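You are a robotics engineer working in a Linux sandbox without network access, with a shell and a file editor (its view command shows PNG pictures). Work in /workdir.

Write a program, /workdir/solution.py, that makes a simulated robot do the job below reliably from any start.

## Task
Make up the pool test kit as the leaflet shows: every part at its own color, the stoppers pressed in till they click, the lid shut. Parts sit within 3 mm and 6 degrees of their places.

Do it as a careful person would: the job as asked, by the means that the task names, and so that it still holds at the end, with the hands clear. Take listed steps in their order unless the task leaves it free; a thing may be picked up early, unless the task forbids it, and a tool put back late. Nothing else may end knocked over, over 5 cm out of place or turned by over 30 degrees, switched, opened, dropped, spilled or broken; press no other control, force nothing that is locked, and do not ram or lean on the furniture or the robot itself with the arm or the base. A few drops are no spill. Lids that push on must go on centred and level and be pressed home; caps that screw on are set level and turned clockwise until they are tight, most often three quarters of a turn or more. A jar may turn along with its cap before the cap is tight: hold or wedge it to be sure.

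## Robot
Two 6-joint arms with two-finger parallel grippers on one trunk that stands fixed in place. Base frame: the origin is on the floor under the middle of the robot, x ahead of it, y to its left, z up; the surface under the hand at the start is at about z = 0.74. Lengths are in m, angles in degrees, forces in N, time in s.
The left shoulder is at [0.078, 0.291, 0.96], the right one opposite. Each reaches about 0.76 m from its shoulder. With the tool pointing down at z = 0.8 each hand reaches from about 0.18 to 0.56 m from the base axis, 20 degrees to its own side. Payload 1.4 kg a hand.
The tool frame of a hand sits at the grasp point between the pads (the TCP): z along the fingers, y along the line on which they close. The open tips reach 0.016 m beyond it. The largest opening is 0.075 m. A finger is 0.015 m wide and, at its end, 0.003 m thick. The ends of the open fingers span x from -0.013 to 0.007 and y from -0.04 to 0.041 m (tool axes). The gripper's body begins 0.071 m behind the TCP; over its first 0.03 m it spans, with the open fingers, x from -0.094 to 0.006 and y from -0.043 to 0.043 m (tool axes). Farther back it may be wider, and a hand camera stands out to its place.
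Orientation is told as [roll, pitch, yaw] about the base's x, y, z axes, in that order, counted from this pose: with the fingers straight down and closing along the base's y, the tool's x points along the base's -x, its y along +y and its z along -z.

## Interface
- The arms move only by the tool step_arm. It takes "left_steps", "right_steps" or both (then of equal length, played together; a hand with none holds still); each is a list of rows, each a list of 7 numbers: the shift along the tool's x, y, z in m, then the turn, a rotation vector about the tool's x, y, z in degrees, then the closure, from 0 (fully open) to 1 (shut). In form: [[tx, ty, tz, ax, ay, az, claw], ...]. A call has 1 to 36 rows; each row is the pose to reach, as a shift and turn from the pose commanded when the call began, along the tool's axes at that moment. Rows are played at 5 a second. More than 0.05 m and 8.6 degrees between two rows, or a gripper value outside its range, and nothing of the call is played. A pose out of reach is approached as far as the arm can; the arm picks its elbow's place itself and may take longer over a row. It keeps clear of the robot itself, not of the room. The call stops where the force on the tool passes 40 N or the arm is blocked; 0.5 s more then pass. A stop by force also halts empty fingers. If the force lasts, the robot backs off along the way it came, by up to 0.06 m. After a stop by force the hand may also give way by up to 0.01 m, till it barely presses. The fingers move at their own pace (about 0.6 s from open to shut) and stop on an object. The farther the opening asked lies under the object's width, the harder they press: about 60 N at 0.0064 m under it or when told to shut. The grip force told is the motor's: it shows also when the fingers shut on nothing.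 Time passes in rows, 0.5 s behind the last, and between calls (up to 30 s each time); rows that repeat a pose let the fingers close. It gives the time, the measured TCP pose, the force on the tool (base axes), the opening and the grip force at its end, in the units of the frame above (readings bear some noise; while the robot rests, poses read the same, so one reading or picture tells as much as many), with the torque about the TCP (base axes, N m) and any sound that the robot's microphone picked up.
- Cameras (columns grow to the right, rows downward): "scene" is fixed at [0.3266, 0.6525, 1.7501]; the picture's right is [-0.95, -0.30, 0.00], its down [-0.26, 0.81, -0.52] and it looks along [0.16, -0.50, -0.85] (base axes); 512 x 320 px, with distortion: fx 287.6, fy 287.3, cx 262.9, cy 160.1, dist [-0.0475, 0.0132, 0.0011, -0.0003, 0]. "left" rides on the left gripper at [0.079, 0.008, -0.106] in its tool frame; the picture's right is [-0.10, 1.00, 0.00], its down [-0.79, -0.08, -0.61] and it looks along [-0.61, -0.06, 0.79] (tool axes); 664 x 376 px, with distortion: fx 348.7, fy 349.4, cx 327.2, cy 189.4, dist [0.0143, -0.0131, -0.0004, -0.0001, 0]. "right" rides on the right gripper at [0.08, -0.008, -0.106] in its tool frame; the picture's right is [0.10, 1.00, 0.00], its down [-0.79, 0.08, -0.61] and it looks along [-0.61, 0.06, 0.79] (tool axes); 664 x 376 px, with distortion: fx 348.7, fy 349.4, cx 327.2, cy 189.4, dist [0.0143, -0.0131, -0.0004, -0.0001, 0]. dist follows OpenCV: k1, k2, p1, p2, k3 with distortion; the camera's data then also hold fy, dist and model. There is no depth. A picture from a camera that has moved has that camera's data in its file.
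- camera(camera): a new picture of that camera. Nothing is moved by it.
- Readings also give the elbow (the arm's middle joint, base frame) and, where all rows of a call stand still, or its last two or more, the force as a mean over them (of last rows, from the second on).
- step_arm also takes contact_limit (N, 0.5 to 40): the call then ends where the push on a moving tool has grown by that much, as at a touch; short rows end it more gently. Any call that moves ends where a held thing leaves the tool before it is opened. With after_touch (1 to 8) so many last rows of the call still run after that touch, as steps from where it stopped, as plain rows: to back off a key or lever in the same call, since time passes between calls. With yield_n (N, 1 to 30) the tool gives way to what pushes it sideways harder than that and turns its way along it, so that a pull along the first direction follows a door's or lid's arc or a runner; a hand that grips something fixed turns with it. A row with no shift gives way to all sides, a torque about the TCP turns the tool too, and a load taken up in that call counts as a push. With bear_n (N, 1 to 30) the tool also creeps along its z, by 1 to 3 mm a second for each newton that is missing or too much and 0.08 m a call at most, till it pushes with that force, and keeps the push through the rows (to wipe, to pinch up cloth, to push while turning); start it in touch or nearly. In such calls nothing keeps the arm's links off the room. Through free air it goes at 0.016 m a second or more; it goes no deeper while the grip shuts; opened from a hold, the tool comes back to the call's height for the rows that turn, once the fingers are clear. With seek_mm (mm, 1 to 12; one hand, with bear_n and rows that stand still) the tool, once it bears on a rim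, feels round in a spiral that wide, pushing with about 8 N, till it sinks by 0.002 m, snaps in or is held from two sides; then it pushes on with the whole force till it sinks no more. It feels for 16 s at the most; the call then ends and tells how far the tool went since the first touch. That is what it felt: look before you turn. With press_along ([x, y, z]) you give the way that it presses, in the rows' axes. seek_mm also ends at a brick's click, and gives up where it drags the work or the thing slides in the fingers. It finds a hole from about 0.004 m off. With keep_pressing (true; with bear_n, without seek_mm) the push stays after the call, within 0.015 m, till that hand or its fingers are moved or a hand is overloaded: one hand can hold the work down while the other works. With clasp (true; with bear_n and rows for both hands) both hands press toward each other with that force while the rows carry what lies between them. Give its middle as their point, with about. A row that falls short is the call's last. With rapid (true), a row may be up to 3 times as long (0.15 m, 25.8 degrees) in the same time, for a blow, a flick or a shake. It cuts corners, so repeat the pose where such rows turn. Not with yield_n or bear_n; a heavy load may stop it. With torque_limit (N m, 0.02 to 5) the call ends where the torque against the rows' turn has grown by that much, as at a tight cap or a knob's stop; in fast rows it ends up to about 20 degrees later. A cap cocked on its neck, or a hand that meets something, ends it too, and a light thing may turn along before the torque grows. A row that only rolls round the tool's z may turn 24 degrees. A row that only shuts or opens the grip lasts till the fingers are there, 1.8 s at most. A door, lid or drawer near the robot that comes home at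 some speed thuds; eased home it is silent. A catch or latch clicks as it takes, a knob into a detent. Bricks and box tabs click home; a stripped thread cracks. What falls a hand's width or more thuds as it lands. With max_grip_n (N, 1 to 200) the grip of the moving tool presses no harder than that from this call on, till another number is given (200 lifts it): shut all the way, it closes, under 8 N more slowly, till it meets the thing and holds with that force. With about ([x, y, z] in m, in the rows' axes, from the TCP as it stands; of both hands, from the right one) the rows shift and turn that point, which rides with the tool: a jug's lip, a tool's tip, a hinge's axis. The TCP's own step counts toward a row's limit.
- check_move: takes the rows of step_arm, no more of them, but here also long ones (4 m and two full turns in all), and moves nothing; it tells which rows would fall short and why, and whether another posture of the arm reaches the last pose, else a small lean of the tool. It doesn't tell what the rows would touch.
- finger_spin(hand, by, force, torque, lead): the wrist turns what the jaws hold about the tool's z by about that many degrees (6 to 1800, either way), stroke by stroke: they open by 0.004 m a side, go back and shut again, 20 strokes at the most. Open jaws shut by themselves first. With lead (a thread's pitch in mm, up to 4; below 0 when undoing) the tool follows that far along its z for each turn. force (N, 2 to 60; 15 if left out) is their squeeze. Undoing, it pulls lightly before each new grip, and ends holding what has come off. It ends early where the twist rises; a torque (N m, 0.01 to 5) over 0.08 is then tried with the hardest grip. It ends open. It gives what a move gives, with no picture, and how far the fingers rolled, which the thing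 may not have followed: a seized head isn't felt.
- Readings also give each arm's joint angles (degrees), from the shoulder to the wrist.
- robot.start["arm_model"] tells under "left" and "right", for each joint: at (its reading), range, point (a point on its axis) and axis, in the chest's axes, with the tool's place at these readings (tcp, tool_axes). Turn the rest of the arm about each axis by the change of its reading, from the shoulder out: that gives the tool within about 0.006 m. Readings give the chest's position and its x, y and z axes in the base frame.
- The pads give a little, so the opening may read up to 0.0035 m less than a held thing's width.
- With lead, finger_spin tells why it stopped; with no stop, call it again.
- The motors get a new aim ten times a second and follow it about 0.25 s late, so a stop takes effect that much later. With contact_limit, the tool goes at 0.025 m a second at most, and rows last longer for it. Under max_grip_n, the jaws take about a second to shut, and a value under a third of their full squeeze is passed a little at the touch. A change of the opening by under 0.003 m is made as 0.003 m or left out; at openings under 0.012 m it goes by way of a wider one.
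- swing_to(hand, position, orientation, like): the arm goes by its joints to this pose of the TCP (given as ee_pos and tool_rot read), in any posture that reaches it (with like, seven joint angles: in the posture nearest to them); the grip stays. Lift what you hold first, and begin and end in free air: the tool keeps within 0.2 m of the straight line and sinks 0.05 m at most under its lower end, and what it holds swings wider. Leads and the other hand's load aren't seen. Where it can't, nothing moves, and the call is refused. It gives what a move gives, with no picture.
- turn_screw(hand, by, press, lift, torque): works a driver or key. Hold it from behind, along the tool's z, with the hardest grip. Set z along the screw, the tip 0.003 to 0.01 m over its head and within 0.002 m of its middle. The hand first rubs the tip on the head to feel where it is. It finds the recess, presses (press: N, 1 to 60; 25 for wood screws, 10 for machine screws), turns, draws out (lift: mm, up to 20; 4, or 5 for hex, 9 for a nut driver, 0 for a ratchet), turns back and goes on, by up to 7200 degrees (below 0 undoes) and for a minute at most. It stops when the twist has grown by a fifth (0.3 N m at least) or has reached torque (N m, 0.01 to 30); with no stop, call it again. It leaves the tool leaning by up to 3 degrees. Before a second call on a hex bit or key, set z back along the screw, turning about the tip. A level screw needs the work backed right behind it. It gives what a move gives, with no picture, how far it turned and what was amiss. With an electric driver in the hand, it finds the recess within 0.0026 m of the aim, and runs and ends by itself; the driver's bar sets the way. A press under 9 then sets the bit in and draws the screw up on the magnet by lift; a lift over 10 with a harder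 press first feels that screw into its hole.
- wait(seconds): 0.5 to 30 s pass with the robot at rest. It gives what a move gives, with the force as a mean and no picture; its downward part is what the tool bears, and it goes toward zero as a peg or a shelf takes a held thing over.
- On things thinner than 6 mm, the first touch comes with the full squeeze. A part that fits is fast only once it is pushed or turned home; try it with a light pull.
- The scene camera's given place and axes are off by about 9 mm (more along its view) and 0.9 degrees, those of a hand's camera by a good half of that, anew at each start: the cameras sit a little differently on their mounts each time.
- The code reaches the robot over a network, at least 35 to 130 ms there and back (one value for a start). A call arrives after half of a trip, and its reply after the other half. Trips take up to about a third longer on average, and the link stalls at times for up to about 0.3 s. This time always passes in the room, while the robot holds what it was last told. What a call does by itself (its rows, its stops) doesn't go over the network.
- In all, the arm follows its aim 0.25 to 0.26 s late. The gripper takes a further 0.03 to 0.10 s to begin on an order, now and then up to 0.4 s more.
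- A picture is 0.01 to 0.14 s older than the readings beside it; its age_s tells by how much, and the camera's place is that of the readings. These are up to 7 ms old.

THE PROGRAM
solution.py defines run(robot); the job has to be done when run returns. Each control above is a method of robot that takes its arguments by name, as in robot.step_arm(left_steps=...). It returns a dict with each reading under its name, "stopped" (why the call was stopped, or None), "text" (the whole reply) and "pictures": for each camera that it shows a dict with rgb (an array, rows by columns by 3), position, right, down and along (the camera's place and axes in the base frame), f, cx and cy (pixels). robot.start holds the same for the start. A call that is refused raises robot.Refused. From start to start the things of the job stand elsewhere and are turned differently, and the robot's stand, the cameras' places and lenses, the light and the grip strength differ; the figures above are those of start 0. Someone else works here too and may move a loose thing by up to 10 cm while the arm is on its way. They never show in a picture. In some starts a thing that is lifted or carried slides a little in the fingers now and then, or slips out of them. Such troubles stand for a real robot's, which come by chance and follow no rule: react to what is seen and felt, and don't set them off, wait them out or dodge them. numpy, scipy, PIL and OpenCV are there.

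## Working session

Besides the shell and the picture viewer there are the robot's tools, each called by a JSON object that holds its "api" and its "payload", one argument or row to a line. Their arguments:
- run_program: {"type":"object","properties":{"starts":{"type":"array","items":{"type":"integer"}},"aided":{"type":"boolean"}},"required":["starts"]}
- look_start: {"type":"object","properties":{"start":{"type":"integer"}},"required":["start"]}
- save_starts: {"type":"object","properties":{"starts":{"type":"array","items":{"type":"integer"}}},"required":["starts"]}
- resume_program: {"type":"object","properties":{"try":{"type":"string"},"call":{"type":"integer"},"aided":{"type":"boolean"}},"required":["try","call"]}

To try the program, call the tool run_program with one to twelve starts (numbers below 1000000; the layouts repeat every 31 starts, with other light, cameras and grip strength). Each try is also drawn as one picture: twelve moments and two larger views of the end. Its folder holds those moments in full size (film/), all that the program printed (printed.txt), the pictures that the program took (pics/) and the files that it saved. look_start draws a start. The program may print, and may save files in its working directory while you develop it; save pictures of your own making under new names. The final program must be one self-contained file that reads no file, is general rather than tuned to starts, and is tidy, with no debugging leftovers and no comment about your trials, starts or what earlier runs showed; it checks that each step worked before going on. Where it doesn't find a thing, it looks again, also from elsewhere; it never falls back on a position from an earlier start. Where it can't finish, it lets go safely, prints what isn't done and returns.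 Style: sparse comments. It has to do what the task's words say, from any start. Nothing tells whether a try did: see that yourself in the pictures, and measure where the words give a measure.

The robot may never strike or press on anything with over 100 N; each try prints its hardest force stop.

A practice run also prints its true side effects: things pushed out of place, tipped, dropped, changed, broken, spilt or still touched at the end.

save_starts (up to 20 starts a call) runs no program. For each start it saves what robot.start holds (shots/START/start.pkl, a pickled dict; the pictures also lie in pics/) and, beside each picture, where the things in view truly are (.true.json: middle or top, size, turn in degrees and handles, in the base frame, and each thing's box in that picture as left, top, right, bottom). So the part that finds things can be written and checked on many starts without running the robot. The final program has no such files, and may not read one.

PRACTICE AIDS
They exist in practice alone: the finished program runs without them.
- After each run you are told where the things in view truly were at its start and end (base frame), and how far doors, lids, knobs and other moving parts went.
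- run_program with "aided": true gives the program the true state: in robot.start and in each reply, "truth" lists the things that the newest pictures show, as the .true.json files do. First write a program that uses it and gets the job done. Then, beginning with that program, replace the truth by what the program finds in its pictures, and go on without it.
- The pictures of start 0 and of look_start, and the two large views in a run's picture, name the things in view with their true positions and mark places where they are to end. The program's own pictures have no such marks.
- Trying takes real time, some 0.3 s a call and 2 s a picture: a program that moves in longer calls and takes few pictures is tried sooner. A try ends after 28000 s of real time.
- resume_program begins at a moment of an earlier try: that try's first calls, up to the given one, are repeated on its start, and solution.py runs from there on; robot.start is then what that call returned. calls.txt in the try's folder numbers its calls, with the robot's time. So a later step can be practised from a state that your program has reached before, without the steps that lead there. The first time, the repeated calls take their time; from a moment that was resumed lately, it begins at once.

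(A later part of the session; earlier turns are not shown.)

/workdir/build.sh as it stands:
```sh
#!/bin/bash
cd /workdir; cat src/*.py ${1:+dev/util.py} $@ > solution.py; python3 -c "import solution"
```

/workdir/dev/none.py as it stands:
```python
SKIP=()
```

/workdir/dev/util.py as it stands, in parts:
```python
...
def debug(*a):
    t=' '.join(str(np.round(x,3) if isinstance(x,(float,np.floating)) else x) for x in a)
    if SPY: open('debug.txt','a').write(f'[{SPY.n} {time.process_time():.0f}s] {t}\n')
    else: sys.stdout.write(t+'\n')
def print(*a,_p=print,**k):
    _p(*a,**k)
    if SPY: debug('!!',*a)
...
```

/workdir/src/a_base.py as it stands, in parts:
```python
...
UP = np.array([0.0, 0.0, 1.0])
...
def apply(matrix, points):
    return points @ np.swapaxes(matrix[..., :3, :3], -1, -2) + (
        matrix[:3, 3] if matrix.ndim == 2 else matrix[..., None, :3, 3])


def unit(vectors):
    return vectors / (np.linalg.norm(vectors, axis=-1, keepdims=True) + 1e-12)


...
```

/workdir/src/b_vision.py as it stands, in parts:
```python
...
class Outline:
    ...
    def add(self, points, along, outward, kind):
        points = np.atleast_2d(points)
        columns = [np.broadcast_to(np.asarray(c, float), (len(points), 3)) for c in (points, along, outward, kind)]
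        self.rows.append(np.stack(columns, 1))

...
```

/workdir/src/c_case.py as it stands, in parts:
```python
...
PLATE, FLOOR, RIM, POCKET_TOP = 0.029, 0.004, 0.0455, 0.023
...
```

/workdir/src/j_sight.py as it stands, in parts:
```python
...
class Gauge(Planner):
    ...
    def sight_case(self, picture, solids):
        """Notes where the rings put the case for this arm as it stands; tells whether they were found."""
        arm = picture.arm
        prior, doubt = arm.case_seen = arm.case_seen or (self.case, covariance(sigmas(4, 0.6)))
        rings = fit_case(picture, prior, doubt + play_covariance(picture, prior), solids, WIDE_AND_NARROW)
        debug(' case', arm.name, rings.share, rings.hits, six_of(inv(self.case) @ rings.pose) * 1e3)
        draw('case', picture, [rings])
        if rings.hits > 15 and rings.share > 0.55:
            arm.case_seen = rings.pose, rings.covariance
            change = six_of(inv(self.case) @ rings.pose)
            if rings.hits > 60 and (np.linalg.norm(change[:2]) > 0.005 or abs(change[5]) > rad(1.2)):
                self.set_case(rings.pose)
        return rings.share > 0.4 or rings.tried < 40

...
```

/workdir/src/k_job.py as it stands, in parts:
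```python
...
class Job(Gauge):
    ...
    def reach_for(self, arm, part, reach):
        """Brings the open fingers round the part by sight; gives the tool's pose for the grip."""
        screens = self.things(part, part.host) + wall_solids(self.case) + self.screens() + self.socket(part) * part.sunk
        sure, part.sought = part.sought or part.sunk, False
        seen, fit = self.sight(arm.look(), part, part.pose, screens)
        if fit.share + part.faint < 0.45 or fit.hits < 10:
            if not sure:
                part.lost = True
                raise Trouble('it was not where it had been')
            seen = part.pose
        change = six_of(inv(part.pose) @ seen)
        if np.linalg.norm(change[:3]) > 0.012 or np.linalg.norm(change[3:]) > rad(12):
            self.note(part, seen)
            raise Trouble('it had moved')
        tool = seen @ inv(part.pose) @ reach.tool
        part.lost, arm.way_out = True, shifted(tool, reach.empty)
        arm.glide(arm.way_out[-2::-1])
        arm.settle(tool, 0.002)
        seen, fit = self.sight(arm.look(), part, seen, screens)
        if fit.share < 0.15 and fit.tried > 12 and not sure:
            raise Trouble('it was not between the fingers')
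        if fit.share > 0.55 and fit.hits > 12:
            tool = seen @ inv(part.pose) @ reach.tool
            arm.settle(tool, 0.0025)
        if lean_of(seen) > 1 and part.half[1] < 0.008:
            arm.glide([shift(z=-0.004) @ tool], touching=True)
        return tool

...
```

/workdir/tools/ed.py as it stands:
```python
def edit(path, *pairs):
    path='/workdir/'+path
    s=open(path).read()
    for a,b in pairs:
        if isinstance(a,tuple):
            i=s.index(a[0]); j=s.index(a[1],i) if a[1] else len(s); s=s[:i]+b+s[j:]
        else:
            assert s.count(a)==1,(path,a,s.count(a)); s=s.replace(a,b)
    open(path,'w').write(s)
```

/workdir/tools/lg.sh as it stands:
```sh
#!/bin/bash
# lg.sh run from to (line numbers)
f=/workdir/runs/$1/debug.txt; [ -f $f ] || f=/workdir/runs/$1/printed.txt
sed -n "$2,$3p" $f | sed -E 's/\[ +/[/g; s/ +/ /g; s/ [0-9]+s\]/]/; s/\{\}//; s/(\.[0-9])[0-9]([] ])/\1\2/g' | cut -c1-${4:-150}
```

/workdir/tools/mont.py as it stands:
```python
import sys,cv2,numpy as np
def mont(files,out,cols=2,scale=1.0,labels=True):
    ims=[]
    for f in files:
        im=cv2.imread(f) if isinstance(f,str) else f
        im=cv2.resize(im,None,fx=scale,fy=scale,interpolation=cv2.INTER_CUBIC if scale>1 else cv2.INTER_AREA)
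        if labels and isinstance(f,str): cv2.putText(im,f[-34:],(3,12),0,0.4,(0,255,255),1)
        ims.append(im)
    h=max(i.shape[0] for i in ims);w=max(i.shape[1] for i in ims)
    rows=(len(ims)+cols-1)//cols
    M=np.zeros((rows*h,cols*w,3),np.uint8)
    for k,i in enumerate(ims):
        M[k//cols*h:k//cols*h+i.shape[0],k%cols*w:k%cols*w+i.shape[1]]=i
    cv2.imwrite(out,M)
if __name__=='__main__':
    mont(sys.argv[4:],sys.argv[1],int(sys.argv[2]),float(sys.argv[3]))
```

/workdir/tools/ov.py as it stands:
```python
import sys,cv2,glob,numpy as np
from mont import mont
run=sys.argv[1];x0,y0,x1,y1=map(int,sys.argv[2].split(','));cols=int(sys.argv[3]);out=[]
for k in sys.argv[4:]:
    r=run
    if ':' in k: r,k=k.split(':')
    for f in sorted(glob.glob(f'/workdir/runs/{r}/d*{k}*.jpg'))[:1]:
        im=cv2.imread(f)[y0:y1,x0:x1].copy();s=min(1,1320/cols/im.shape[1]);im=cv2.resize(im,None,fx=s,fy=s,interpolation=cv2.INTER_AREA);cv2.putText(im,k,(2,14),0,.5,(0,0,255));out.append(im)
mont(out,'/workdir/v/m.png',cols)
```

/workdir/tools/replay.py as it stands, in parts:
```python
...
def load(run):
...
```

View /workdir/v/m.png

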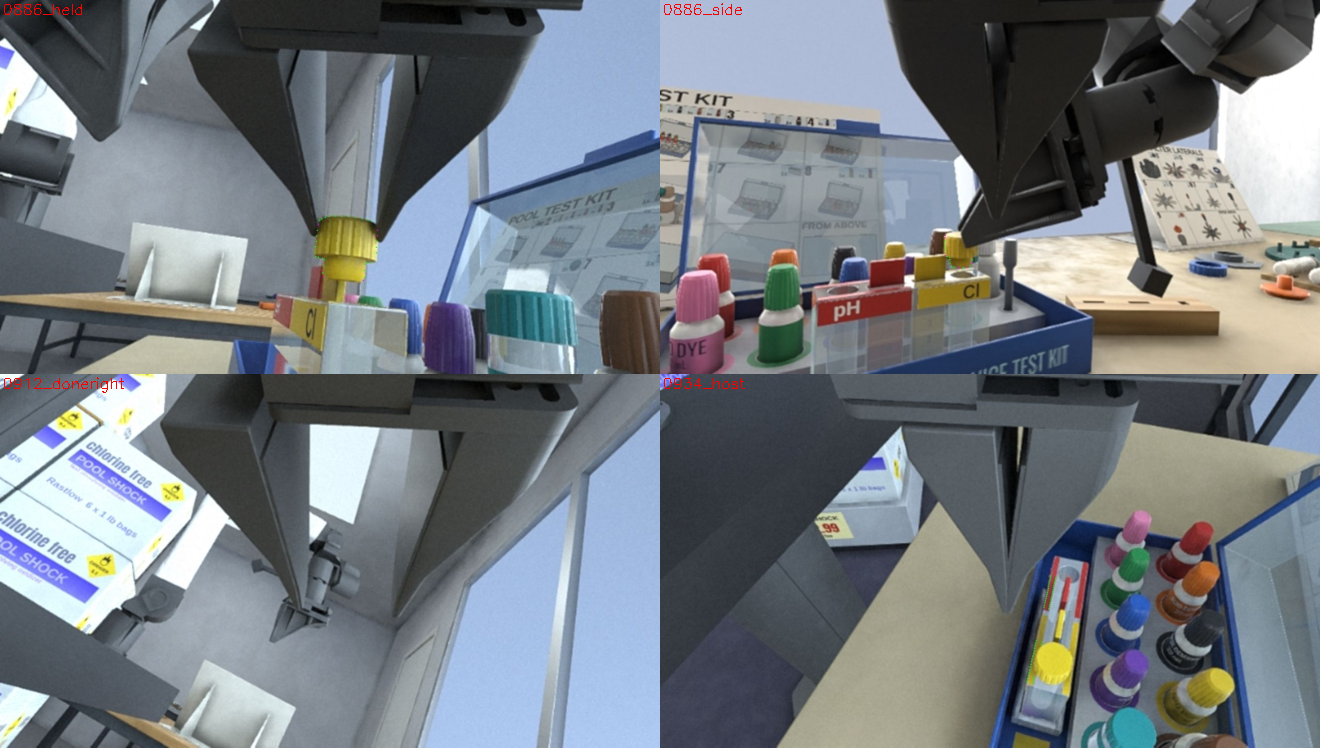

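```bash
cd /workdir/tools; rm -f ../v/m.png; python3 ov.py 052_start19 0,0,1328,752 2 0329_case 0332_case 0332_held 0351_case
```

```text
(no output)
```

View /workdir/v/m.png

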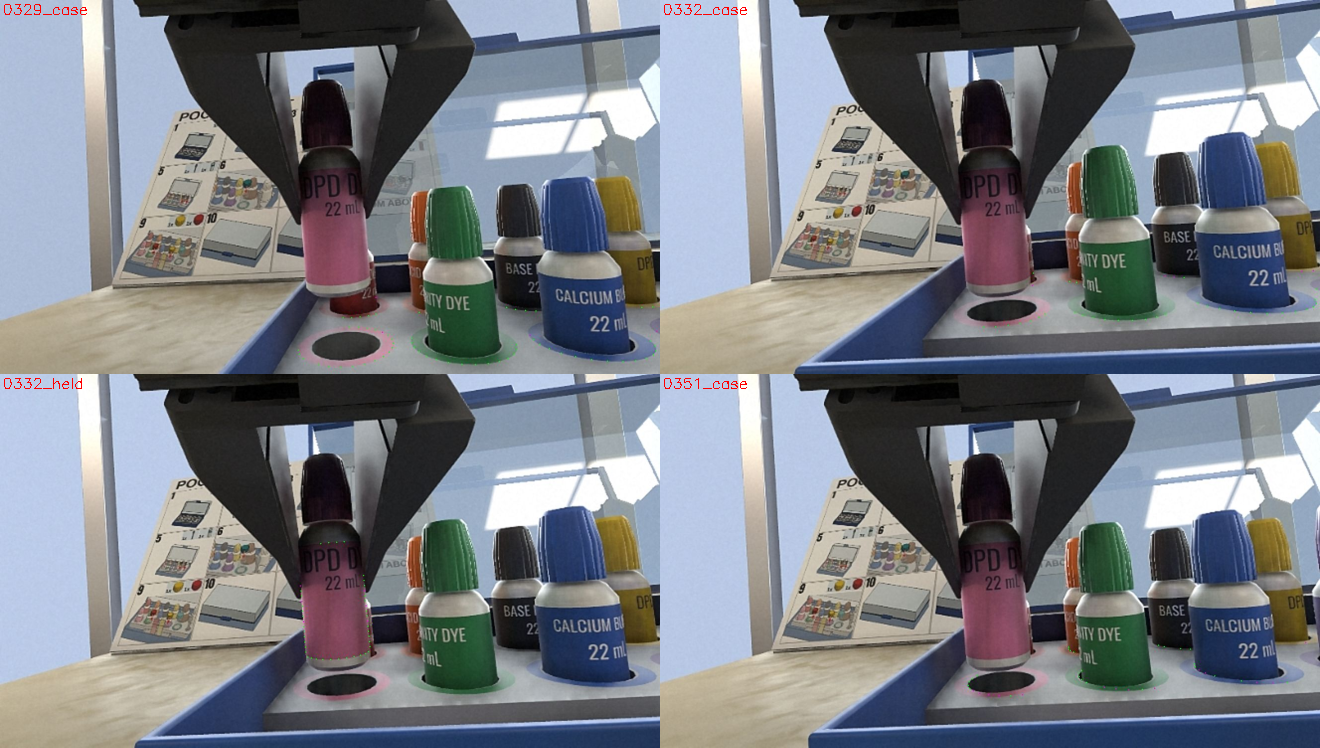

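```bash
cd /workdir/tools && cat > e.py <<'EOF'
from ed import edit
edit('src/j_sight.py',
("        return rings.share > 0.4 or rings.tried < 40",
"""        steepness = unit(picture.eye - apply(prior, PLATE * UP))[2]
        return rings.share > min(0.4, 0.8 * steepness) or rings.tried < 40"""))
EOF
python3 e.py; cat tr.py; python3 tr.py 052_start19 "green" 440 600 | cut -c1-120 | uniq -f1 | head; python3 tr.py 052_start19 "tube" 480 600 | cut -c1-120 | head -20;python3 tr.py 052_start19 "teal" 480 600 | cut -c1-120 | head -20
```

```text
import pickle,sys
L=pickle.load(open(f'/workdir/runs/{sys.argv[1]}/log.pkl','rb'));last=None
for e in L['log']:
    if int(sys.argv[3])<=e['n']<=int(sys.argv[4]):
        for t in e['truth'] or []:
            if sys.argv[2] in t['name'] and (sys.argv[2]!='lid' or 'kit' in t['name']):
                o={k:v for k,v in t.items() if k in('centre','tilt','turn','yaw','foot_top_z','now')}
                if o!=last: print(e['n'],t['name'],*o.values())
                last=o
442 green reagent bottle [0.493, 0.146, 0.786] -159.0 0 [0.744, 0.829]
483 sample tube [0.491, 0.01, 0.782] -27.0 0 [0.744, 0.82]
521 sample tube [0.49, 0.009, 0.782] -26.0 0 [0.744, 0.82]
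```

```bash
cd /workdir && python3 - <<'EOF'
import pickle
for r in('052_start17','052_start19'): print(r,sorted(pickle.load(open(f'runs/{r}/log.pkl','rb'))['marks'])[:3])
EOF
cat > dev/x17.py <<'EOF'
_ptc=Job.press_till_click;_seen=set()
def _once(j,arm,tool):
    if j.part.name in _seen: return _ptc(j,arm,tool)
    _seen.add(j.part.name);debug('SKIPPED PRESS')
Job.press_till_click=_once
EOF
cat v/p3.txt | cut -c1-200
```

```text
052_start17 [100, 124, 149]
052_start19 [94, 119, 143]
100 (from 15, case [ 0.44 -0.03]): lid [-5, -5] 33 s
```

```bash
cd /workdir && echo "052_start19 94 brown tube teal_stopper +block yellow_slide +red_slide yellow_stopper +red_stopper" > dev/which.txt && ./build.sh dev/none.py dev/x16.py dev/x17.py && echo ok
```

```text
ok
```

{"api": "resume_program", "payload": {
  "try": "052_start19",
  "call": 94,
  "aided": true
}}

```text
start 19: the program ran to its end; ended at 1706 s after 715 calls; force stops 0; side effects: none; picture: runs/053_start19/film.png
truly, at the start (base frame, m): green reagent bottle middle [0.501, 0.27, 0.782], turned -132.0 degrees; red reagent bottle middle [0.636, 0.334, 0.782], turned 36.0 degrees; purple reagent bottle middle [0.429, 0.304, 0.782], turned 94.0 degrees; yellow reagent bottle middle [0.57, 0.307, 0.782], turned 18.0 degrees; black reagent bottle middle [0.551, 0.396, 0.782], turned -24.0 degrees; blue reagent bottle middle [0.369, 0.113, 0.782], turned -69.0 degrees; pink reagent bottle middle [0.635, 0.24, 0.782], turned -145.0 degrees; orange reagent bottle middle [0.431, 0.387, 0.782], turned -57.0 degrees; large brown reagent bottle middle [0.389, -0.22, 0.788], turned -158.0 degrees; large white reagent bottle middle [0.771, -0.16, 0.788], turned 21.0 degrees; twin comparator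 block middle [0.36, -0.357, 0.78], turned -13.0 degrees; red color slide middle [0.525, -0.172, 0.79], turned -114.0 degrees; yellow color slide middle [0.545, -0.126, 0.79], turned -114.0 degrees; sample tube middle [0.683, -0.11, 0.778], turned 1.0 degrees; stirrer middle [0.506, -0.219, 0.792], turned -114.0 degrees; red stopper middle [0.361, -0.108, 0.751], turned -51.0 degrees
truly, at the end (base frame, m): green reagent bottle middle [0.501, 0.27, 0.782], turned -132.0 degrees; red reagent bottle middle [0.636, 0.334, 0.782], turned 36.0 degrees; purple reagent bottle middle [0.429, 0.304, 0.782], turned 94.0 degrees; yellow reagent bottle middle [0.57, 0.307, 0.782], turned 18.0 degrees; black reagent bottle middle [0.551, 0.396, 0.782], turned -24.0 degrees; pink reagent bottle middle [0.635, 0.24, 0.782], turned -145.0 degrees; orange reagent bottle middle [0.431, 0.387, 0.782], turned -57.0 degrees; large brown reagent bottle middle [0.55, 0.015, 0.792], turned 14.0 degrees; large white reagent bottle middle [0.771, -0.16, 0.788], turned 21.0 degrees; twin comparator block middle [0.448, 0.084, 0.784], turned -92.0 degrees; red color slide middle [0.448, 0.098, 0.796], turned -92.0 degrees; yellow color slide middle [0.368, 0.374, 0.742], turned 28.0 degrees; sample tube middle [0.497, 0.016, 0.782], turned -74.0 degrees; stirrer middle [0.506, -0.219, 0.792], turned -112.0 degrees; red stopper middle [0.449, 0.124, 0.827], turned -71.0 degrees; yellow stopper middle [0.446, 0.044, 0.827], turned 145.0 degrees
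teal stopper: the fingers missed it.
teal stopper: it is not seen in its place.
FAILED teal stopper the teal stopper was not found
yellow slide: the left arm was stopped: stopped in row 3 (left hand): the held thing left the tool; the commanded pose is now the measured one.
yellow slide: no grip brings it to its place.
yellow slide: no grip brings it to its place.
yellow slide: no grip brings it to its place.
yellow slide: no grip brings it to its place.
yellow slide: the fingers missed it.
FAILED yellow slide the yellow slide could not be put in its place
yellow stopper: the fingers missed it.
```

```bash
cd /workdir; grep -n "TOPPLED\|INSTALLED\|!!\|SKIPPED" runs/053_start19/debug.txt | cut -c1-150; n=$(grep -n "TOPPLED teal" runs/053_start19/debug.txt | cut -d: -f1); tools/lg.sh 053_start19 $n $((n+85)) 140
```

```text
6:[108 3s] TOPPLED brown true [0.33, -0.211, 0.758] tilt 90 z [0.732, 0.783]
28:[157 13s] INSTALLED brown true [0.542, 0.01, 0.792] tilt 0 z [0.744, 0.84]
34:[172 16s] TOPPLED tube true [0.313, 0.154, 0.753] tilt 90 z [0.735, 0.77]
54:[214 22s] INSTALLED tube true [0.491, 0.009, 0.782] tilt 0 z [0.744, 0.82]
60:[229 25s] TOPPLED teal stopper 
70:[259 40s] !! teal stopper: the fingers missed it.
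100:[313 65s] SKIPPED PRESS
110:[327 69s] !! teal stopper: it is not seen in its place.
120:[401 95s] !! FAILED teal stopper the teal stopper was not found
149:[448 152s] INSTALLED +block true [0.437, 0.076, 0.784] tilt 0 z [0.744, 0.824]
155:[463 154s] TOPPLED yellow slide true [0.362, -0.398, 0.742] tilt 90 z [0.74, 0.744]
172:[507 192s] !! yellow slide: the left arm was stopped: stopped in row 3 (left hand): the held thing left the tool; the commanded pose is now the me
176:[520 207s] !! yellow slide: no grip brings it to its place.
180:[532 222s] !! yellow slide: no grip brings it to its place.
184:[544 238s] !! yellow slide: no grip brings it to its place.
188:[556 253s] !! yellow slide: no grip brings it to its place.
205:[598 282s] !! yellow slide: the fingers missed it.
206:[599 282s] !! FAILED yellow slide the yellow slide could not be put in its place
236:[633 284s] INSTALLED +red slide true [0.437, 0.09, 0.796] tilt 0 z [0.752, 0.84]
242:[648 287s] TOPPLED yellow stopper true [0.384, -0.174, 0.752] tilt 57 z [0.732, 0.772]
254:[690 305s] !! yellow stopper: the fingers missed it.
281:[730 313s] SKIPPED PRESS
310:[765 316s] INSTALLED yellow stopper 
335:[790 320s] SKIPPED PRESS
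346:[808 321s] INSTALLED +red stopper true [0.449, 0.124, 0.828] tilt 0 z [0.817, 0.839]
[229] TOPPLED teal stopper 
[229] survey 4 0.0 0.0
[243] candidates teal stopper ['0.7 0.338,-0.193 3', '0.6 0.338,-0.191 0', '0.6 0.343,-0.204 2']
[243] survey 2 0.0 0.0
[251] closer ['0.7 0.338,-0.190 0']
[251] plan 0.934 entry 0.006 own 0.8 station 0 1
[251] teal stopper right tilt 25.0 0.026 lid False open 0.05
[254] seen 0.867 26 [-1.2 -0.2 -0.1 0.1 -0.3 -0. ]
[257] seen 0.405 17 [-0.2 -1.3 -1.4 0.3 -0.2 0.8]
[258] gap 0.0 41.7 [-0.5 -0.6 0.5]
[259] !! teal stopper: the fingers missed it.
[260] survey 4 0.0 0.0
[274] candidates teal stopper ['0.6 0.370,-0.185 0', '0.5 0.374,-0.171 2', '0.5 0.369,-0.198 2']
[274] survey 2 0.0 0.0
[282] survey 2 0.0 0.0
[288] closer ['0.6 0.370,-0.184 3', '0.8 0.369,-0.183 0']
[288] plan 1.088 entry 0.1 own 0.8 station 0 1
[288] teal stopper right tilt 25.0 0.026 lid False open 0.05
[291] seen 0.812 26 [0.2 -2.0 -0.4 0.3 -0.1 -0.0]
[294] seen 0.467 21 [1.0 2.8 -0.1 -0.0 0.0 0.1]
[295] gap 23.6 54.1 [0.3 -0.2 1.9]
[298] held 0.372 16 -0.106 [-0.1 -0.2 -0.7 -0.5 -0.8 -0.1] 
[298] plan 0.042 entry 0.0 own 0.0 station 0 1
[301] watcher 0.701 1.0 [-0.0 0.2 0.0]
[303] held 0.233 10 -0.122 [-0.9 -0.0 -1.6 -0.1 1.6 -0.0] 
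[303] case right 0.995 197 [-0.6 0.5 -0.0 -1.5 1.6 0.6]
[305] case left 1.0 86 [-0.1 -1.5 -0.3 0.3 1.5 0.1]
[305] side 0.485 16 0.008 [-3.0 -0.0 -5.9 -0.5 138.8 0.0]
[305] held 0.356 16 -0.311 [0.3 -0.0 0.5 0.1 13.4 -0.0] 
[305] host 0.686 59 [1.4 0.5 0.2 -1.8 4.5 -0. ]
[305] rel [-3.7 -0.2 22.2 -3.2 110.4 -1.4]
[308] held 0.333 15 -0.381 [0.4 -0.0 0.5 1.1 13.7 -0.4] 
[308] case right 0.995 195 [0.4 -0.7 0.1 -1.6 1.9 -2.1]
[310] case left 1.0 88 [0.0 -1.3 -0.2 0.5 1.7 1.0]
[310] side 0.471 16 0.013 [-0.0 0.0 -0.2 -0.1 -11.4 -0. ]
[310] held 0.289 13 -0.5 [0.1 -0.0 0.6 1.2 31.7 -0.4] 
[310] host 0.776 66 [1.5 0.5 0.3 -1.7 4.8 -0. ]
[310] rel [0.5 0.8 11.8 -2.7 14.9 -0.6]
[311] dab (0, 0) [4.3 2.4 -4.1] [0. 0.9 2.9]
[312] down [-5.9 -4.9 -1.9] [-5.8 -3.3 1.6]
[313] SKIPPED PRESS
[318] case right 1.0 181 [0.3 -0.8 0.3 -1.4 1.9 -1.6]
[318] host 0.667 10 [0.1 0.2 0.0 -1.0 0.5 -0. ]
[318] done 0.083 [(0, np.int64(31))] [0. 0. 0. 0. 0. 0.] 
[321] survey 2 0.0 0.0
[327] case left 0.912 52 [2.0 -3.8 -0.0 -0.1 -3.2 2.1]
[327] host 0.717 43 [0.2 -0.9 0.1 1.1 2.2 0. ]
[327] case left 0.984 244 [2.4 -2.6 0.3 -3.7 3.2 -0.5]
[327] host 0.5 35 [-0.2 0.1 -0. 0.6 -0.3 0. ]
[327] done 0.063 [(0, np.int64(35)), (1, np.int64(23))] [0. 0. 0. 0. 0. 0.] 
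[327] !! teal stopper: it is not seen in its place.
[327] survey 5 0.217 0.217
[343] candidates teal stopper []
[343] closer []
[343] survey 6 0.568 0.273
[363] candidates teal stopper []
[363] closer []
[363] survey 12 0.153 0.076
[401] candidates teal stopper []
[401] closer []
[401] !! FAILED teal stopper the teal stopper was not found
[402] plan 5.064 entry 0.017 own 0.0 station 55 61
[402] block right tilt 15.0 0.028 lid False open 0.052
[405] seen 0.767 178 [3.4 3.1 -0.7 -0.4 1.4 26.6]
[408] seen 0.5 122 [0.0 -0.3 1.1 -0.0 2.1 1.1]
[409] gap 27.8 54.2 [0. 0.7 -0.6]
[412] held 0.349 81 0.865 [0.2 -0.0 2.3 -2.7 1.3 1.7] true [0.362, -0.357, 0.889] tilt 0 z [0.849, 0.9]
[412] plan 5.0 entry 0.0 own 0.0 station 55 61
[416] held 0.746 173 0.051 [3.6 0.1 1.0 -3.1 -9.4 0.4] true [0.341, -0.19, 0.793] tilt 1 z [0.752, 0.834]
[417] set [-0.3 -0.4 1.9]
[420] plan 0.612 entry 0.026 own 0.0 station 0 1
[420] block left tilt 30.0 0.028 lid False open 0.052
[424] seen 0.978 227 [5.3 -3.9 -1.5 0.4 -3.6 -1.7]
[427] seen 0.943 200 [-2.4 -0.5 3.9 -0.9 -2.0 1.9]
[429] gap 27.8 53.9 [1.9 -2.6 -0.5]
[432] held 0.754 175 0.547 [-1.0 0.3 0.3 2.4 3.8 -2.7] true [0.34, -0.189, 0.892] tilt 0 z [0.852, 0.932]
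[432] plan 0.839 entry 0.0 own 0.0 station 0 1
[436] held 0.259 60 0.651 [-0.8 0.4 0.4 2.3 0.9 -2.2] true [0.434, 0.082, 0.824] tilt 0 z [0.783, 0.864]
[436] case left 0.907 117 [2.2 -4.4 0.6 -0.1 2.5 -1.6]
[436] rel [-3.6 -2.1 39.1 6.8 -1.7 4.0]
[439] held 0.246 57 0.697 [-0.8 0.3 0.3 0.5 1.9 -1.9] true [0.437, 0.079, 0.811] tilt 1 z [0.77, 0.851]
[439] case left 0.911 123 [2.0 -5.1 0.6 -0.7 3. -3.6]
[439] rel [0.2 0.2 25.9 1.0 -1.4 5.9]
[440] dab (0, 0) [1.3 0.1 -0.9] [0.9 0.4 4.6]
[441] dab (0, 0) [1.9 -2.9 -3.3] [0.4 -0.8 2.5]
[442] dab (-1.7, 0) [1.4 -1.7 -8.4] [-1.5 -0.6 -0.9]
```

```bash
cd /workdir/tools; rm -f ../v/m.png; python3 ov.py 053_start19 300,100,1000,600 3 0254_see 0257_see 0291_see 0294_see 0298_held 0305_side 0310_side 0318_doner 0327_donel; n=$(grep -n "TOPPLED yellow slide" ../runs/053_start19/debug.txt | cut -d: -f1); ./lg.sh 053_start19 $n $((n+52)) 140;  ./lg.sh 053_start19 242 346 130 | grep -v "case \|host \|rel "
```

```text
[463] TOPPLED yellow slide true [0.362, -0.398, 0.742] tilt 90 z [0.74, 0.744]
[463] survey 5 0.0 0.0
[478] candidates yellow slide ['0.7 0.408,-0.403 2', '0.5 0.329,-0.376 2', '0.5 0.433,-0.411 2']
[478] plan 33.412 entry 6.156 own 6.5 station 60 121
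[478] yellow slide right tilt 70.0 0.022 lid False open 0.046
[481] seen 0.333 38 [0.8 0.0 -1.8 -0.0 -7.7 0.1]
[484] seen 0.1 16 [0.3 0.1 -2.8 -0.0 -12.9 0.1 ]
[486] gap 20.8 53.9 [-1.3 -1.2 6.5]
[489] held 0.132 15 -0.087 [0.1 -1.8 -1.4 -2.4 -1.5 1.2 ] true [0.362, -0.398, 0.853] tilt 90 z [0.851, 0.855]
[489] plan 20.089 entry 0.0 own 0.0 station 60 121
[493] held 0.851 97 -0.875 [0.8 -1.4 -1.9 -9.8 -9.4 2.2] true [0.331, 0.171, 0.755] tilt 90 z [0.752, 0.757]
[494] set [-0.6 -1.2 0.2]
[497] plan 10.591 entry 6.424 own 3.0 station 0 1
[497] yellow slide left tilt 50.0 0.022 lid False open 0.046
[501] seen 0.851 97 [-2.0 0.5 3.8 0.3 6.6 -0.0]
[504] seen 0.974 111 [-0.8 -0.0 -0.1 0.2 -4.2 -0.1]
[506] gap 20.4 54.1 [-0.7 0.7 3. ]
[507] !! yellow slide: the left arm was stopped: stopped in row 3 (left hand): the held thing left the tool; the commanded pose is now the m
[508] survey 4 0.0 0.0
[520] candidates yellow slide ['0.7 0.299,0.141 2', '0.5 0.356,0.240 2', '0.3 0.285,0.117 2']
[520] plan inf entry inf own 4.333 station 0 121
[520] !! yellow slide: no grip brings it to its place.
[520] survey 4 0.026 0.0
[532] candidates yellow slide ['0.8 0.299,0.141 2', '0.5 0.352,0.232 2', '0.3 0.283,0.120 2']
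[532] plan inf entry inf own 4.333 station 0 121
[532] !! yellow slide: no grip brings it to its place.
[532] survey 4 0.0 0.0
[544] candidates yellow slide ['0.8 0.299,0.141 2', '0.5 0.351,0.230 2', '0.3 0.281,0.112 2']
[544] plan inf entry inf own 4.333 station 0 121
[544] !! yellow slide: no grip brings it to its place.
[544] survey 4 0.0 0.0
[556] candidates yellow slide ['0.7 0.300,0.141 2', '0.5 0.357,0.240 2', '0.4 0.545,0.323 0']
[556] plan inf entry inf own 4.333 station 0 121
[556] !! yellow slide: no grip brings it to its place.
[556] survey 4 0.0 0.0
[569] candidates yellow slide ['0.7 0.298,0.141 2', '0.5 0.353,0.232 2', '0.4 0.288,0.123 2']
[569] plan 32.423 entry 6.737 own 4.5 station 20 121
[569] yellow slide left tilt 80.0 0.022 lid False open 0.046
[573] seen 1.0 80 [0.2 0.1 -0.4 0.0 4.2 0.0]
[576] seen 1.0 86 [1.1 0.3 0.2 -0.2 1. 0.0]
[578] gap 20.8 53.7 [-0.8 -0.5 2.6]
[581] held 0.917 77 -0.166 [-1.0 -0.3 -0.5 -6.8 14.8 0.2 ] true [0.333, 0.17, 0.854] tilt 90 z [0.851, 0.856]
[581] plan 22.398 entry 0.0 own 0.0 station 20 121
[585] held 0.917 77 -0.275 [-0.8 -0.3 -0.2 -7.5 11.4 -0.2] true [0.355, 0.368, 0.754] tilt 90 z [0.752, 0.757]
[586] set [0.6 0.0 0.8]
[589] plan 10.624 entry 6.458 own 3.0 station 0 1
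[589] yellow slide left tilt 50.0 0.022 lid False open 0.046
[592] seen 0.886 101 [6.3 1.2 1.0 1.2 7.6 0.2]
[595] seen 0.9 106 [0.8 0.8 -0.6 0.5 1.9 0.1 ]
[597] gap 0.0 39.5 [-1.4 0.4 3.6]
[598] !! yellow slide: the fingers missed it.
[599] !! FAILED yellow slide the yellow slide could not be put in its place
[600] plan 1.861 entry 0.284 own 0.2 station 0 1
[648] TOPPLED yellow stopper true [0.384, -0.174, 0.752] tilt 57 z [0.732, 0.772]
[648] survey 4 0.0 0.0
[662] candidates yellow stopper ['0.5 0.381,-0.165 0', '0.4 0.381,-0.163 3', '0.4 0.382,-0.151 2']
[662] survey 2 0.0 0.0
[668] survey 2 0.0 0.0
[676] survey 2 0.0 0.0
[682] closer ['0.6 0.381,-0.167 0', '0.5 0.380,-0.166 0', '0.6 0.380,-0.167 0']
[682] plan 1.116 entry 0.011 own 0.8 station 0 1
[682] yellow stopper right tilt 20.0 0.024 lid False open 0.048
[685] seen 0.5 13 [3.5 1.0 0.3 -0.1 -0.0 -0.1]
[688] seen 0.333 12 [-0.6 -0.2 -0.0 -0.1 0.1 0.1 ]
[689] gap 12.8 53.7 [-1.4 -0.9 2.4]
[690] !! yellow stopper: the fingers missed it.
[691] survey 4 0.0 0.0
[705] candidates yellow stopper ['0.7 0.386,-0.153 2', '0.5 0.389,-0.165 0', '0.4 0.401,-0.169 2']
[705] plan 7.511 entry 5.003 own 2.0 station 0 1
[705] yellow stopper right tilt 55.0 0.024 lid False open 0.048
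[708] seen 0.902 37 [-0.2 0.0 -1.7 0.0 51.7 0. ]
[711] seen 0.838 31 [0.2 0.2 -1.0 0.3 9.6 0. ]
[712] gap 21.8 54.1 [1.7 -1.6 0.1]
[715] held 0.703 26 -0.205 [0.1 0.1 0.1 0.1 3.2 0.2] true [0.392, -0.172, 0.862] tilt 90 z [0.847, 0.877]
[715] plan 0.107 entry 0.0 own 0.0 station 0 1
[718] watcher 0.8 1.0 [-0.0 0.2 0.0]
[720] held 0.622 23 -0.506 [0.4 0.4 -0.0 2.2 1.4 0.0] true [0.392, -0.172, 0.862] tilt 90 z [0.847, 0.877]
[722] side 0.6 17 -0.251 [-4.0 -1.3 1.0 0.0 18.1 -0. ]
[722] held 0.7 27 -0.535 [1.4 0.4 -0.4 2.3 2.9 -0.0] 
[725] held 0.5 18 -0.506 [1.4 0.2 -0.3 1.5 3.0 -0.0] 
[727] side 0.654 17 -0.265 [-0.1 -2.4 -0.1 1.0 -3.4 0. ]
[727] held 0.543 19 -0.522 [1.4 0.2 -0.4 1.5 1.9 -0. ] 
[728] dab (0, 0) [2.1 2.9 -4.3] [-1. -0.1 1.3]
[729] down [-2.9 -2.6 -2.1] [-1.8 -0.3 4.2]
[730] SKIPPED PRESS
[733] watcher 0.847 1.0 [-0.1 0.1 0.0]
[735] held 0.6 21 -0.536 [1.0 0.4 -0.4 3.1 6.1 -0.1] 
[737] side 0.821 23 -0.196 [-0.8 -1.5 -0.8 0.0 -12.5 -0. ]
[737] held 0.6 21 -0.517 [1.2 0.4 -0.3 1.7 5.3 0.1] 
[740] held 0.6 21 -0.503 [1.6 0.2 -0.4 2.5 4.6 -0.3] 
[742] side 0.885 23 -0.223 [0.1 -2.2 0.2 -0.7 -8.5 -0. ]
[742] held 0.568 21 -0.538 [1.5 0.2 -0.7 2.4 6.8 -0.2] 
[743] dab (0, 0) [2.1 1.2 -5.1 ] [-4.7 -3.8 3.2]
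[744] down [-1.8 -2.3 -1.4] [-2.2 -3.1 4.7]
[746] press 0.0 [-6.6 -6.4 -0.9] [-4.1 -3.7 7.6] 
[747] press 0.028 [-10.4 -10.0 -0.5] [-4.1 -4. 7.6] 
[752] done 0.389 [(11, np.int64(31))] [-0.7 -0.7 1.3 12.9 -21.6 0.2] 
[759] press 0.0 [0.3 -0.3 0.4] [1.7 -1.6 7.2] 
[760] press 0.028 [0.3 -0.2 1.1] [3.8 -2.2 10.7] 
[761] press 0.036 [0.2 -0.7 1.8] [0.8 -1.1 12.8] 
[762] press 0.044 [0.5 -0.3 2.6] [-0.1 -0.9 14.9] 
[763] press 0.052 [-0.2 -0.4 3.6] [0.4 -0.9 17.8] snap
[765] INSTALLED yellow stopper 
[765] plan 1.195 entry 0.037 own 0.8 station 0 1
[765] red stopper left tilt 15.0 0.024 lid False open 0.048
[768] seen 0.8 22 [1.4 -3.4 0.3 -0.1 0.1 -0.0]
[771] seen 0.838 31 [0.7 0. 0.4 -0.3 -0.0 0.0]
[772] gap 22.4 53.8 [1.2 -0.1 0.2]
[775] held 0.784 29 -0.051 [-0.0 -0.2 -0.2 -0.6 -4.1 -0.1] true [0.362, -0.108, 0.862] tilt 0 z [0.851, 0.873]
[775] plan 0.352 entry 0.0 own 0.0 station 0 1
[778] watcher 0.672 1.0 [-0.2 -0.1 0.0]
[780] held 0.757 28 -0.114 [-0. -0.2 -0.2 -0.3 -2.1 -0.3] true [0.446, 0.125, 0.856] tilt 0 z [0.845, 0.867]
[782] side 0.727 16 -0.083 [-5.0 -0.6 2.7 -0.4 12.2 0. ]
[782] held 0.757 28 -0.264 [1.2 -0.2 -0.5 -0.1 -14.5 -0.2] true [0.446, 0.125, 0.856] tilt 0 z [0.845, 0.867]
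[785] held 0.757 28 -0.228 [1.2 -0.2 -0.4 -0.0 -23.7 -0.2] true [0.447, 0.124, 0.841] tilt 0 z [0.83, 0.852]
[787] side 0.864 19 -0.189 [-1.3 -0.0 1.1 0.3 -5.7 0. ]
[787] held 0.757 28 -0.488 [0.7 -0.1 -0.1 -0.0 -18.3 -0.0] true [0.447, 0.124, 0.841] tilt 0 z [0.83, 0.852]
[788] dab (0, 0) [0.1 -0.4 -4.9] [1.3 -0.3 3.5]
[789] down [-0.5 -0.1 -0.9] [1.8 -0.9 6.9]
[790] SKIPPED PRESS
[795] done 0.615 [(13, np.int64(21))] [-0.0 0.5 0.8 -13.5 -2.2 -0.0] true [0.449, 0.124, 0.828] tilt 0 z [0.817, 0.839]
[801] press 0.0 [0.7 -0.1 1.0] [1. -1.4 7.7] 
[802] press 0.028 [1.0 -0.1 2.0] [2.5 -1.4 11.7] 
[803] press 0.036 [0.8 -0.2 2.7] [0.8 -0.4 16. ] 
[804] press 0.044 [0.5 -0.0 3.1 ] [1.1 -0.9 17.5] 
[805] press 0.052 [0.3 -0.1 3.9] [0.7 1.2 21.2] 
[806] press 0.0 [0.6 0.4 5.1] [-0.6 -0.2 23.5] snap
[808] INSTALLED +red stopper true [0.449, 0.124, 0.828] tilt 0 z [0.817, 0.839]
```

View /workdir/v/m.png

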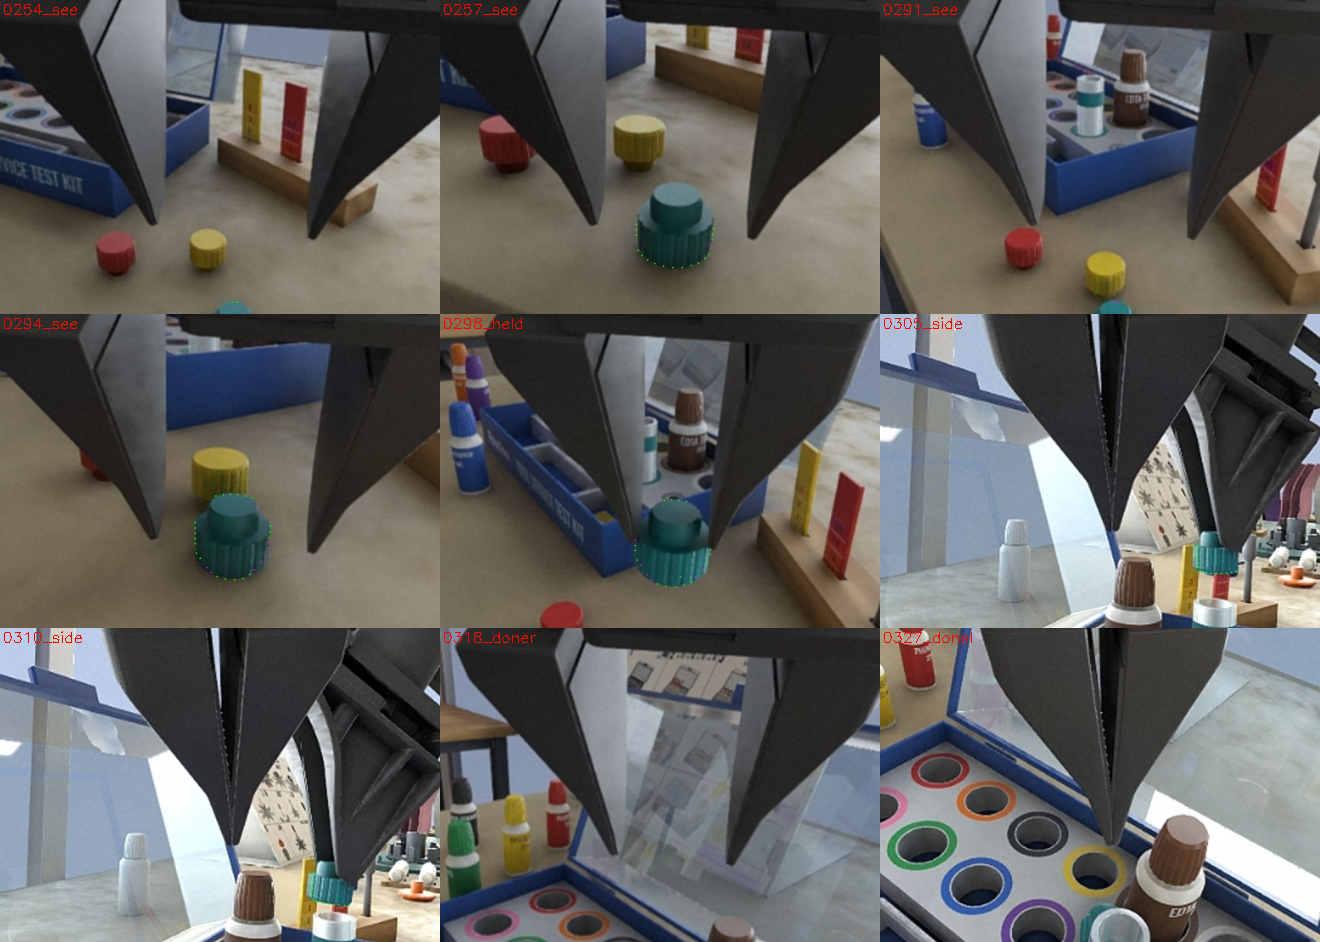

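```bash
cd /workdir && for r in runs/0{2[2-9],3[0-8],5[0-2]}_*; do n=$(grep -c " gap " $r/debug.txt 2>/dev/null); t=$(grep "!!" $r/debug.txt 2>/dev/null| sed -E 's/.*!! //; s/the (left|right) arm was stopped: stopped in row ([0-9]+) \([a-z]+ hand\): the held thing left.*/SLIP r\2/; s/it was not where it had been/moved/' | cut -c1-40 | tr '\n' '|' | cut -c1-210); echo "$(basename $r) $n $t"; done; cat v/p3.txt | cut -c1-200
```

```text
022_start0  
022_start4  
022_start5  
022_start7  
023_start0 9 stirrer: it sits askew; trying again.|block: it did not go in; trying again.|block: it did not go in; trying again.|yellow slide: it did not go in; trying a|yellow slide: it did not go in; trying a|yellow slide
023_start4 5 white: SLIP r6|stirrer: out of the right arm's reach; t|Stopped: no grip brings the stirrer to i|
023_start5 11 red stopper: it was not between the fing|Stopped: the right arm was stopped: out |
024_start0 1 block: the right arm was stopped: stoppe|end|
025_start0 16 end|
026_start1 19 Stopped: the right arm was stopped: out |
026_start2 19 stirrer: it sits askew.|red stopper: it was not between the fing|Stopped: the left arm was stopped: out o|
026_start4 18 brown: moved.|yellow stopper: the right arm was stoppe|The kit is made up and its lid is shut.|
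027_start3 17 purple: the left arm was stopped: out of|purple: the left arm was stopped: out of|purple: the left arm was stopped: out of|yellow stopper: the left arm was stopped|yellow stopper: the left arm was stopped|yello
027_start6 19 yellow stopper: it was not between the f|The kit is made up and its lid is shut.|
027_start8 18 brown: the right arm was stopped: out of|The kit is made up and its lid is shut.|
027_start9 12 Stopped: no grip brings the teal stopper|
028_start0  
029_start13  
030_start0  
031_start13 18 black: moved.|orange: it was not between the fingers.|purple: moved.|pink: moved.|yellow stopper: it was not between the f|The kit is made up and its lid is shut.|
031_start3 19 purple: moved.|blue: it was not between the fingers.|yellow stopper: it was not between the f|The kit is made up and its lid is shut.|
031_start9 12 stirrer: moved.|tube: it was not between the fingers.|Stopped: no grip brings the teal stopper|
032_start3  
033_start3  
034_start0 18 The kit is made up and its lid is shut.|
034_start11 16 stirrer: it sits askew.|block: SLIP r5|yellow slide: no grip brings it to its p|yellow slide: no grip brings it to its p|yellow slide: no grip brings it to its p|yellow slide: no grip brings it to its p|yellow 
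034_start12 18 The kit is made up and its lid is shut.|
034_start14 19 block: it did not go in.|block: it did not go in.|block: it did not go in.|The kit is made up and its lid is shut.|
034_start7 5 white: no free way for the arm.|white: no free way for the arm.|white: no free way for the arm.|white: no free way for the arm.|white: no free way for the arm.|white: no free way for the arm.|Stopped: the white
034_start9 19 tube: moved.|teal stopper: moved.|The kit is made up and its lid is shut.|
035_start1 19 stirrer: it has come to lean.|The kit is made up and its lid is shut.|
035_start11 18 The kit is made up and its lid is shut.|
035_start2 19 stirrer: it sits askew.|yellow slide: it did not go in.|The kit is made up and its lid is shut.|
035_start7 20 stirrer: it sits askew.|block: SLIP r5|The kit is made up and its lid is shut.|
036_start11 1 
037_start11 1 the right arm was stopped: out of reach|
038_start11 1 
050_start10 19 stirrer: it sits askew.|The kit is made up and its lid is shut.|
050_start4 19 stirrer: it sits askew.|The kit is made up and its lid is shut.|
050_start5 18 The kit is made up and its lid is shut.|
051_start15 18 The kit is made up and its lid is shut.|
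051_start16 19 block: moved.|The kit is made up and its lid is shut.|
051_start17 26 teal stopper: the fingers missed it.|teal stopper: the fingers missed it.|teal stopper: the fingers missed it.|teal stopper: the fingers missed it.|teal stopper: the fingers missed it.|block: the fingers missed
051_start18 19 red stopper: it was not between the fing|The kit is made up and its lid is shut.|
051_start19 13 teal stopper: it was not between the fin|block: no grip brings it to its place.|block: the left arm was stopped: out of |block: the left arm was stopped: out of |block: the left arm was stopped: out of |block: 
052_start17 19 block: moved.|The kit is made up and its lid is shut.|
052_start19 20 pink: the case was not where it had been|pink: the case was not where it had been|The kit is made up and its lid is shut.|
100 (from 15, case [ 0.44 -0.03]): lid [-5, -5] 33 s
101 (from 5, case [0.4  0.07]): lid [10, 10] 27 s
102 (from 2, case [0.42 0.1 ]): lid [10, 10] 45 s
103 (from 9, case [ 0.37 -0.05]): lid [10, 10] 31 s
104 (from 17, case [0.47 0.06]): lid [-5, -5] 42 s
105 (from 13, case [0.37 0.1 ]): lid [10, 10] 21 s
106 (from 19, case [ 0.36 -0.02]): lid [10, 10] 30 s
107 (from 1, case [0.42 0.02]): lid [5, 5] 34 s
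108 (from 0, case [ 0.45 -0.07]): lid [-5, -5] 46 s
109 (from 9, case [ 0.37 -0.06]): lid [10, 10] 39 s
110 (from 19, case [ 0.43 -0.03]): lid [-5, -5] 35 s
111 (from 8, case [0.36 0.02]): lid [10, 10] 34 s
112 (from 2, case [0.42 0.08]): lid [5, 5] 26 s
113 (from 1, case [0.52 0.01]): block [ 0.72 -0.27] [r 7.3+4.2+0.0 t55 w28 SKEW][l 0.4+0.0+0.6 t25 w28]; lid [-5, -5] 53 s
114 (from 2, case [0.36 0.  ]): lid [10, 10] 39 s
115 (from 13, case [0.44 0.02]): lid [-5, -5] 35 s
116 (from 4, case [0.5  0.11]): lid [-5, 115] 25 s
117 (from 2, case [0.36 0.04]): lid [10, 10] 28 s
118 (from 13, case [0.34 0.08]): block [ 0.19 -0.02] [l 4.8+3.4+0.1 t45 w28][r 0.5+0.0+0.4 t15 w28]; lid [10, 10] 56 s
119 (from 19, case [0.33 0.03]): lid [10, 10] 31 s
120 (from 17, case [0.44 0.02]): block [ 0.71 -0.08] [l 16.2+7.4+0.3 t65 w28 LID SKEW]; lid [-5, -5] 49 s
121 (from 4, case [0.39 0.08]): lid [10, 10] 32 s
122 (from 17, case [ 0.36 -0.01]): block [ 0.63 -0.11] [r 6.5+7.4+0.3 t65 w28 SKEW]; lid [10, 10] 60 s
123 (from 17, case [ 0.43 -0.04]): block [ 0.7  -0.14] [r 6.7+2.8+0.2 t60 w28 LID][l 0.1+0.0+0.5 t30 w28]; lid [5, 5] 53 s
124 (from 16, case [ 0.51 -0.05]): lid [-5, -5] 48 s
125 (from 8, case [ 0.42 -0.01]): lid [5, 5] 23 s
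126 (from 5, case [ 0.51 -0.08]): tube [ 0.68 -0.22] NONE(inf); lid [115, -5] 20 s
127 (from 9, case [ 0.37 -0.03]): lid [10, 10] 36 s
128 (from 13, case [0.44 0.1 ]): lid [-5, -5] 24 s
129 (from 9, case [0.37 0.1 ]): lid [10, 10] 33 s
```

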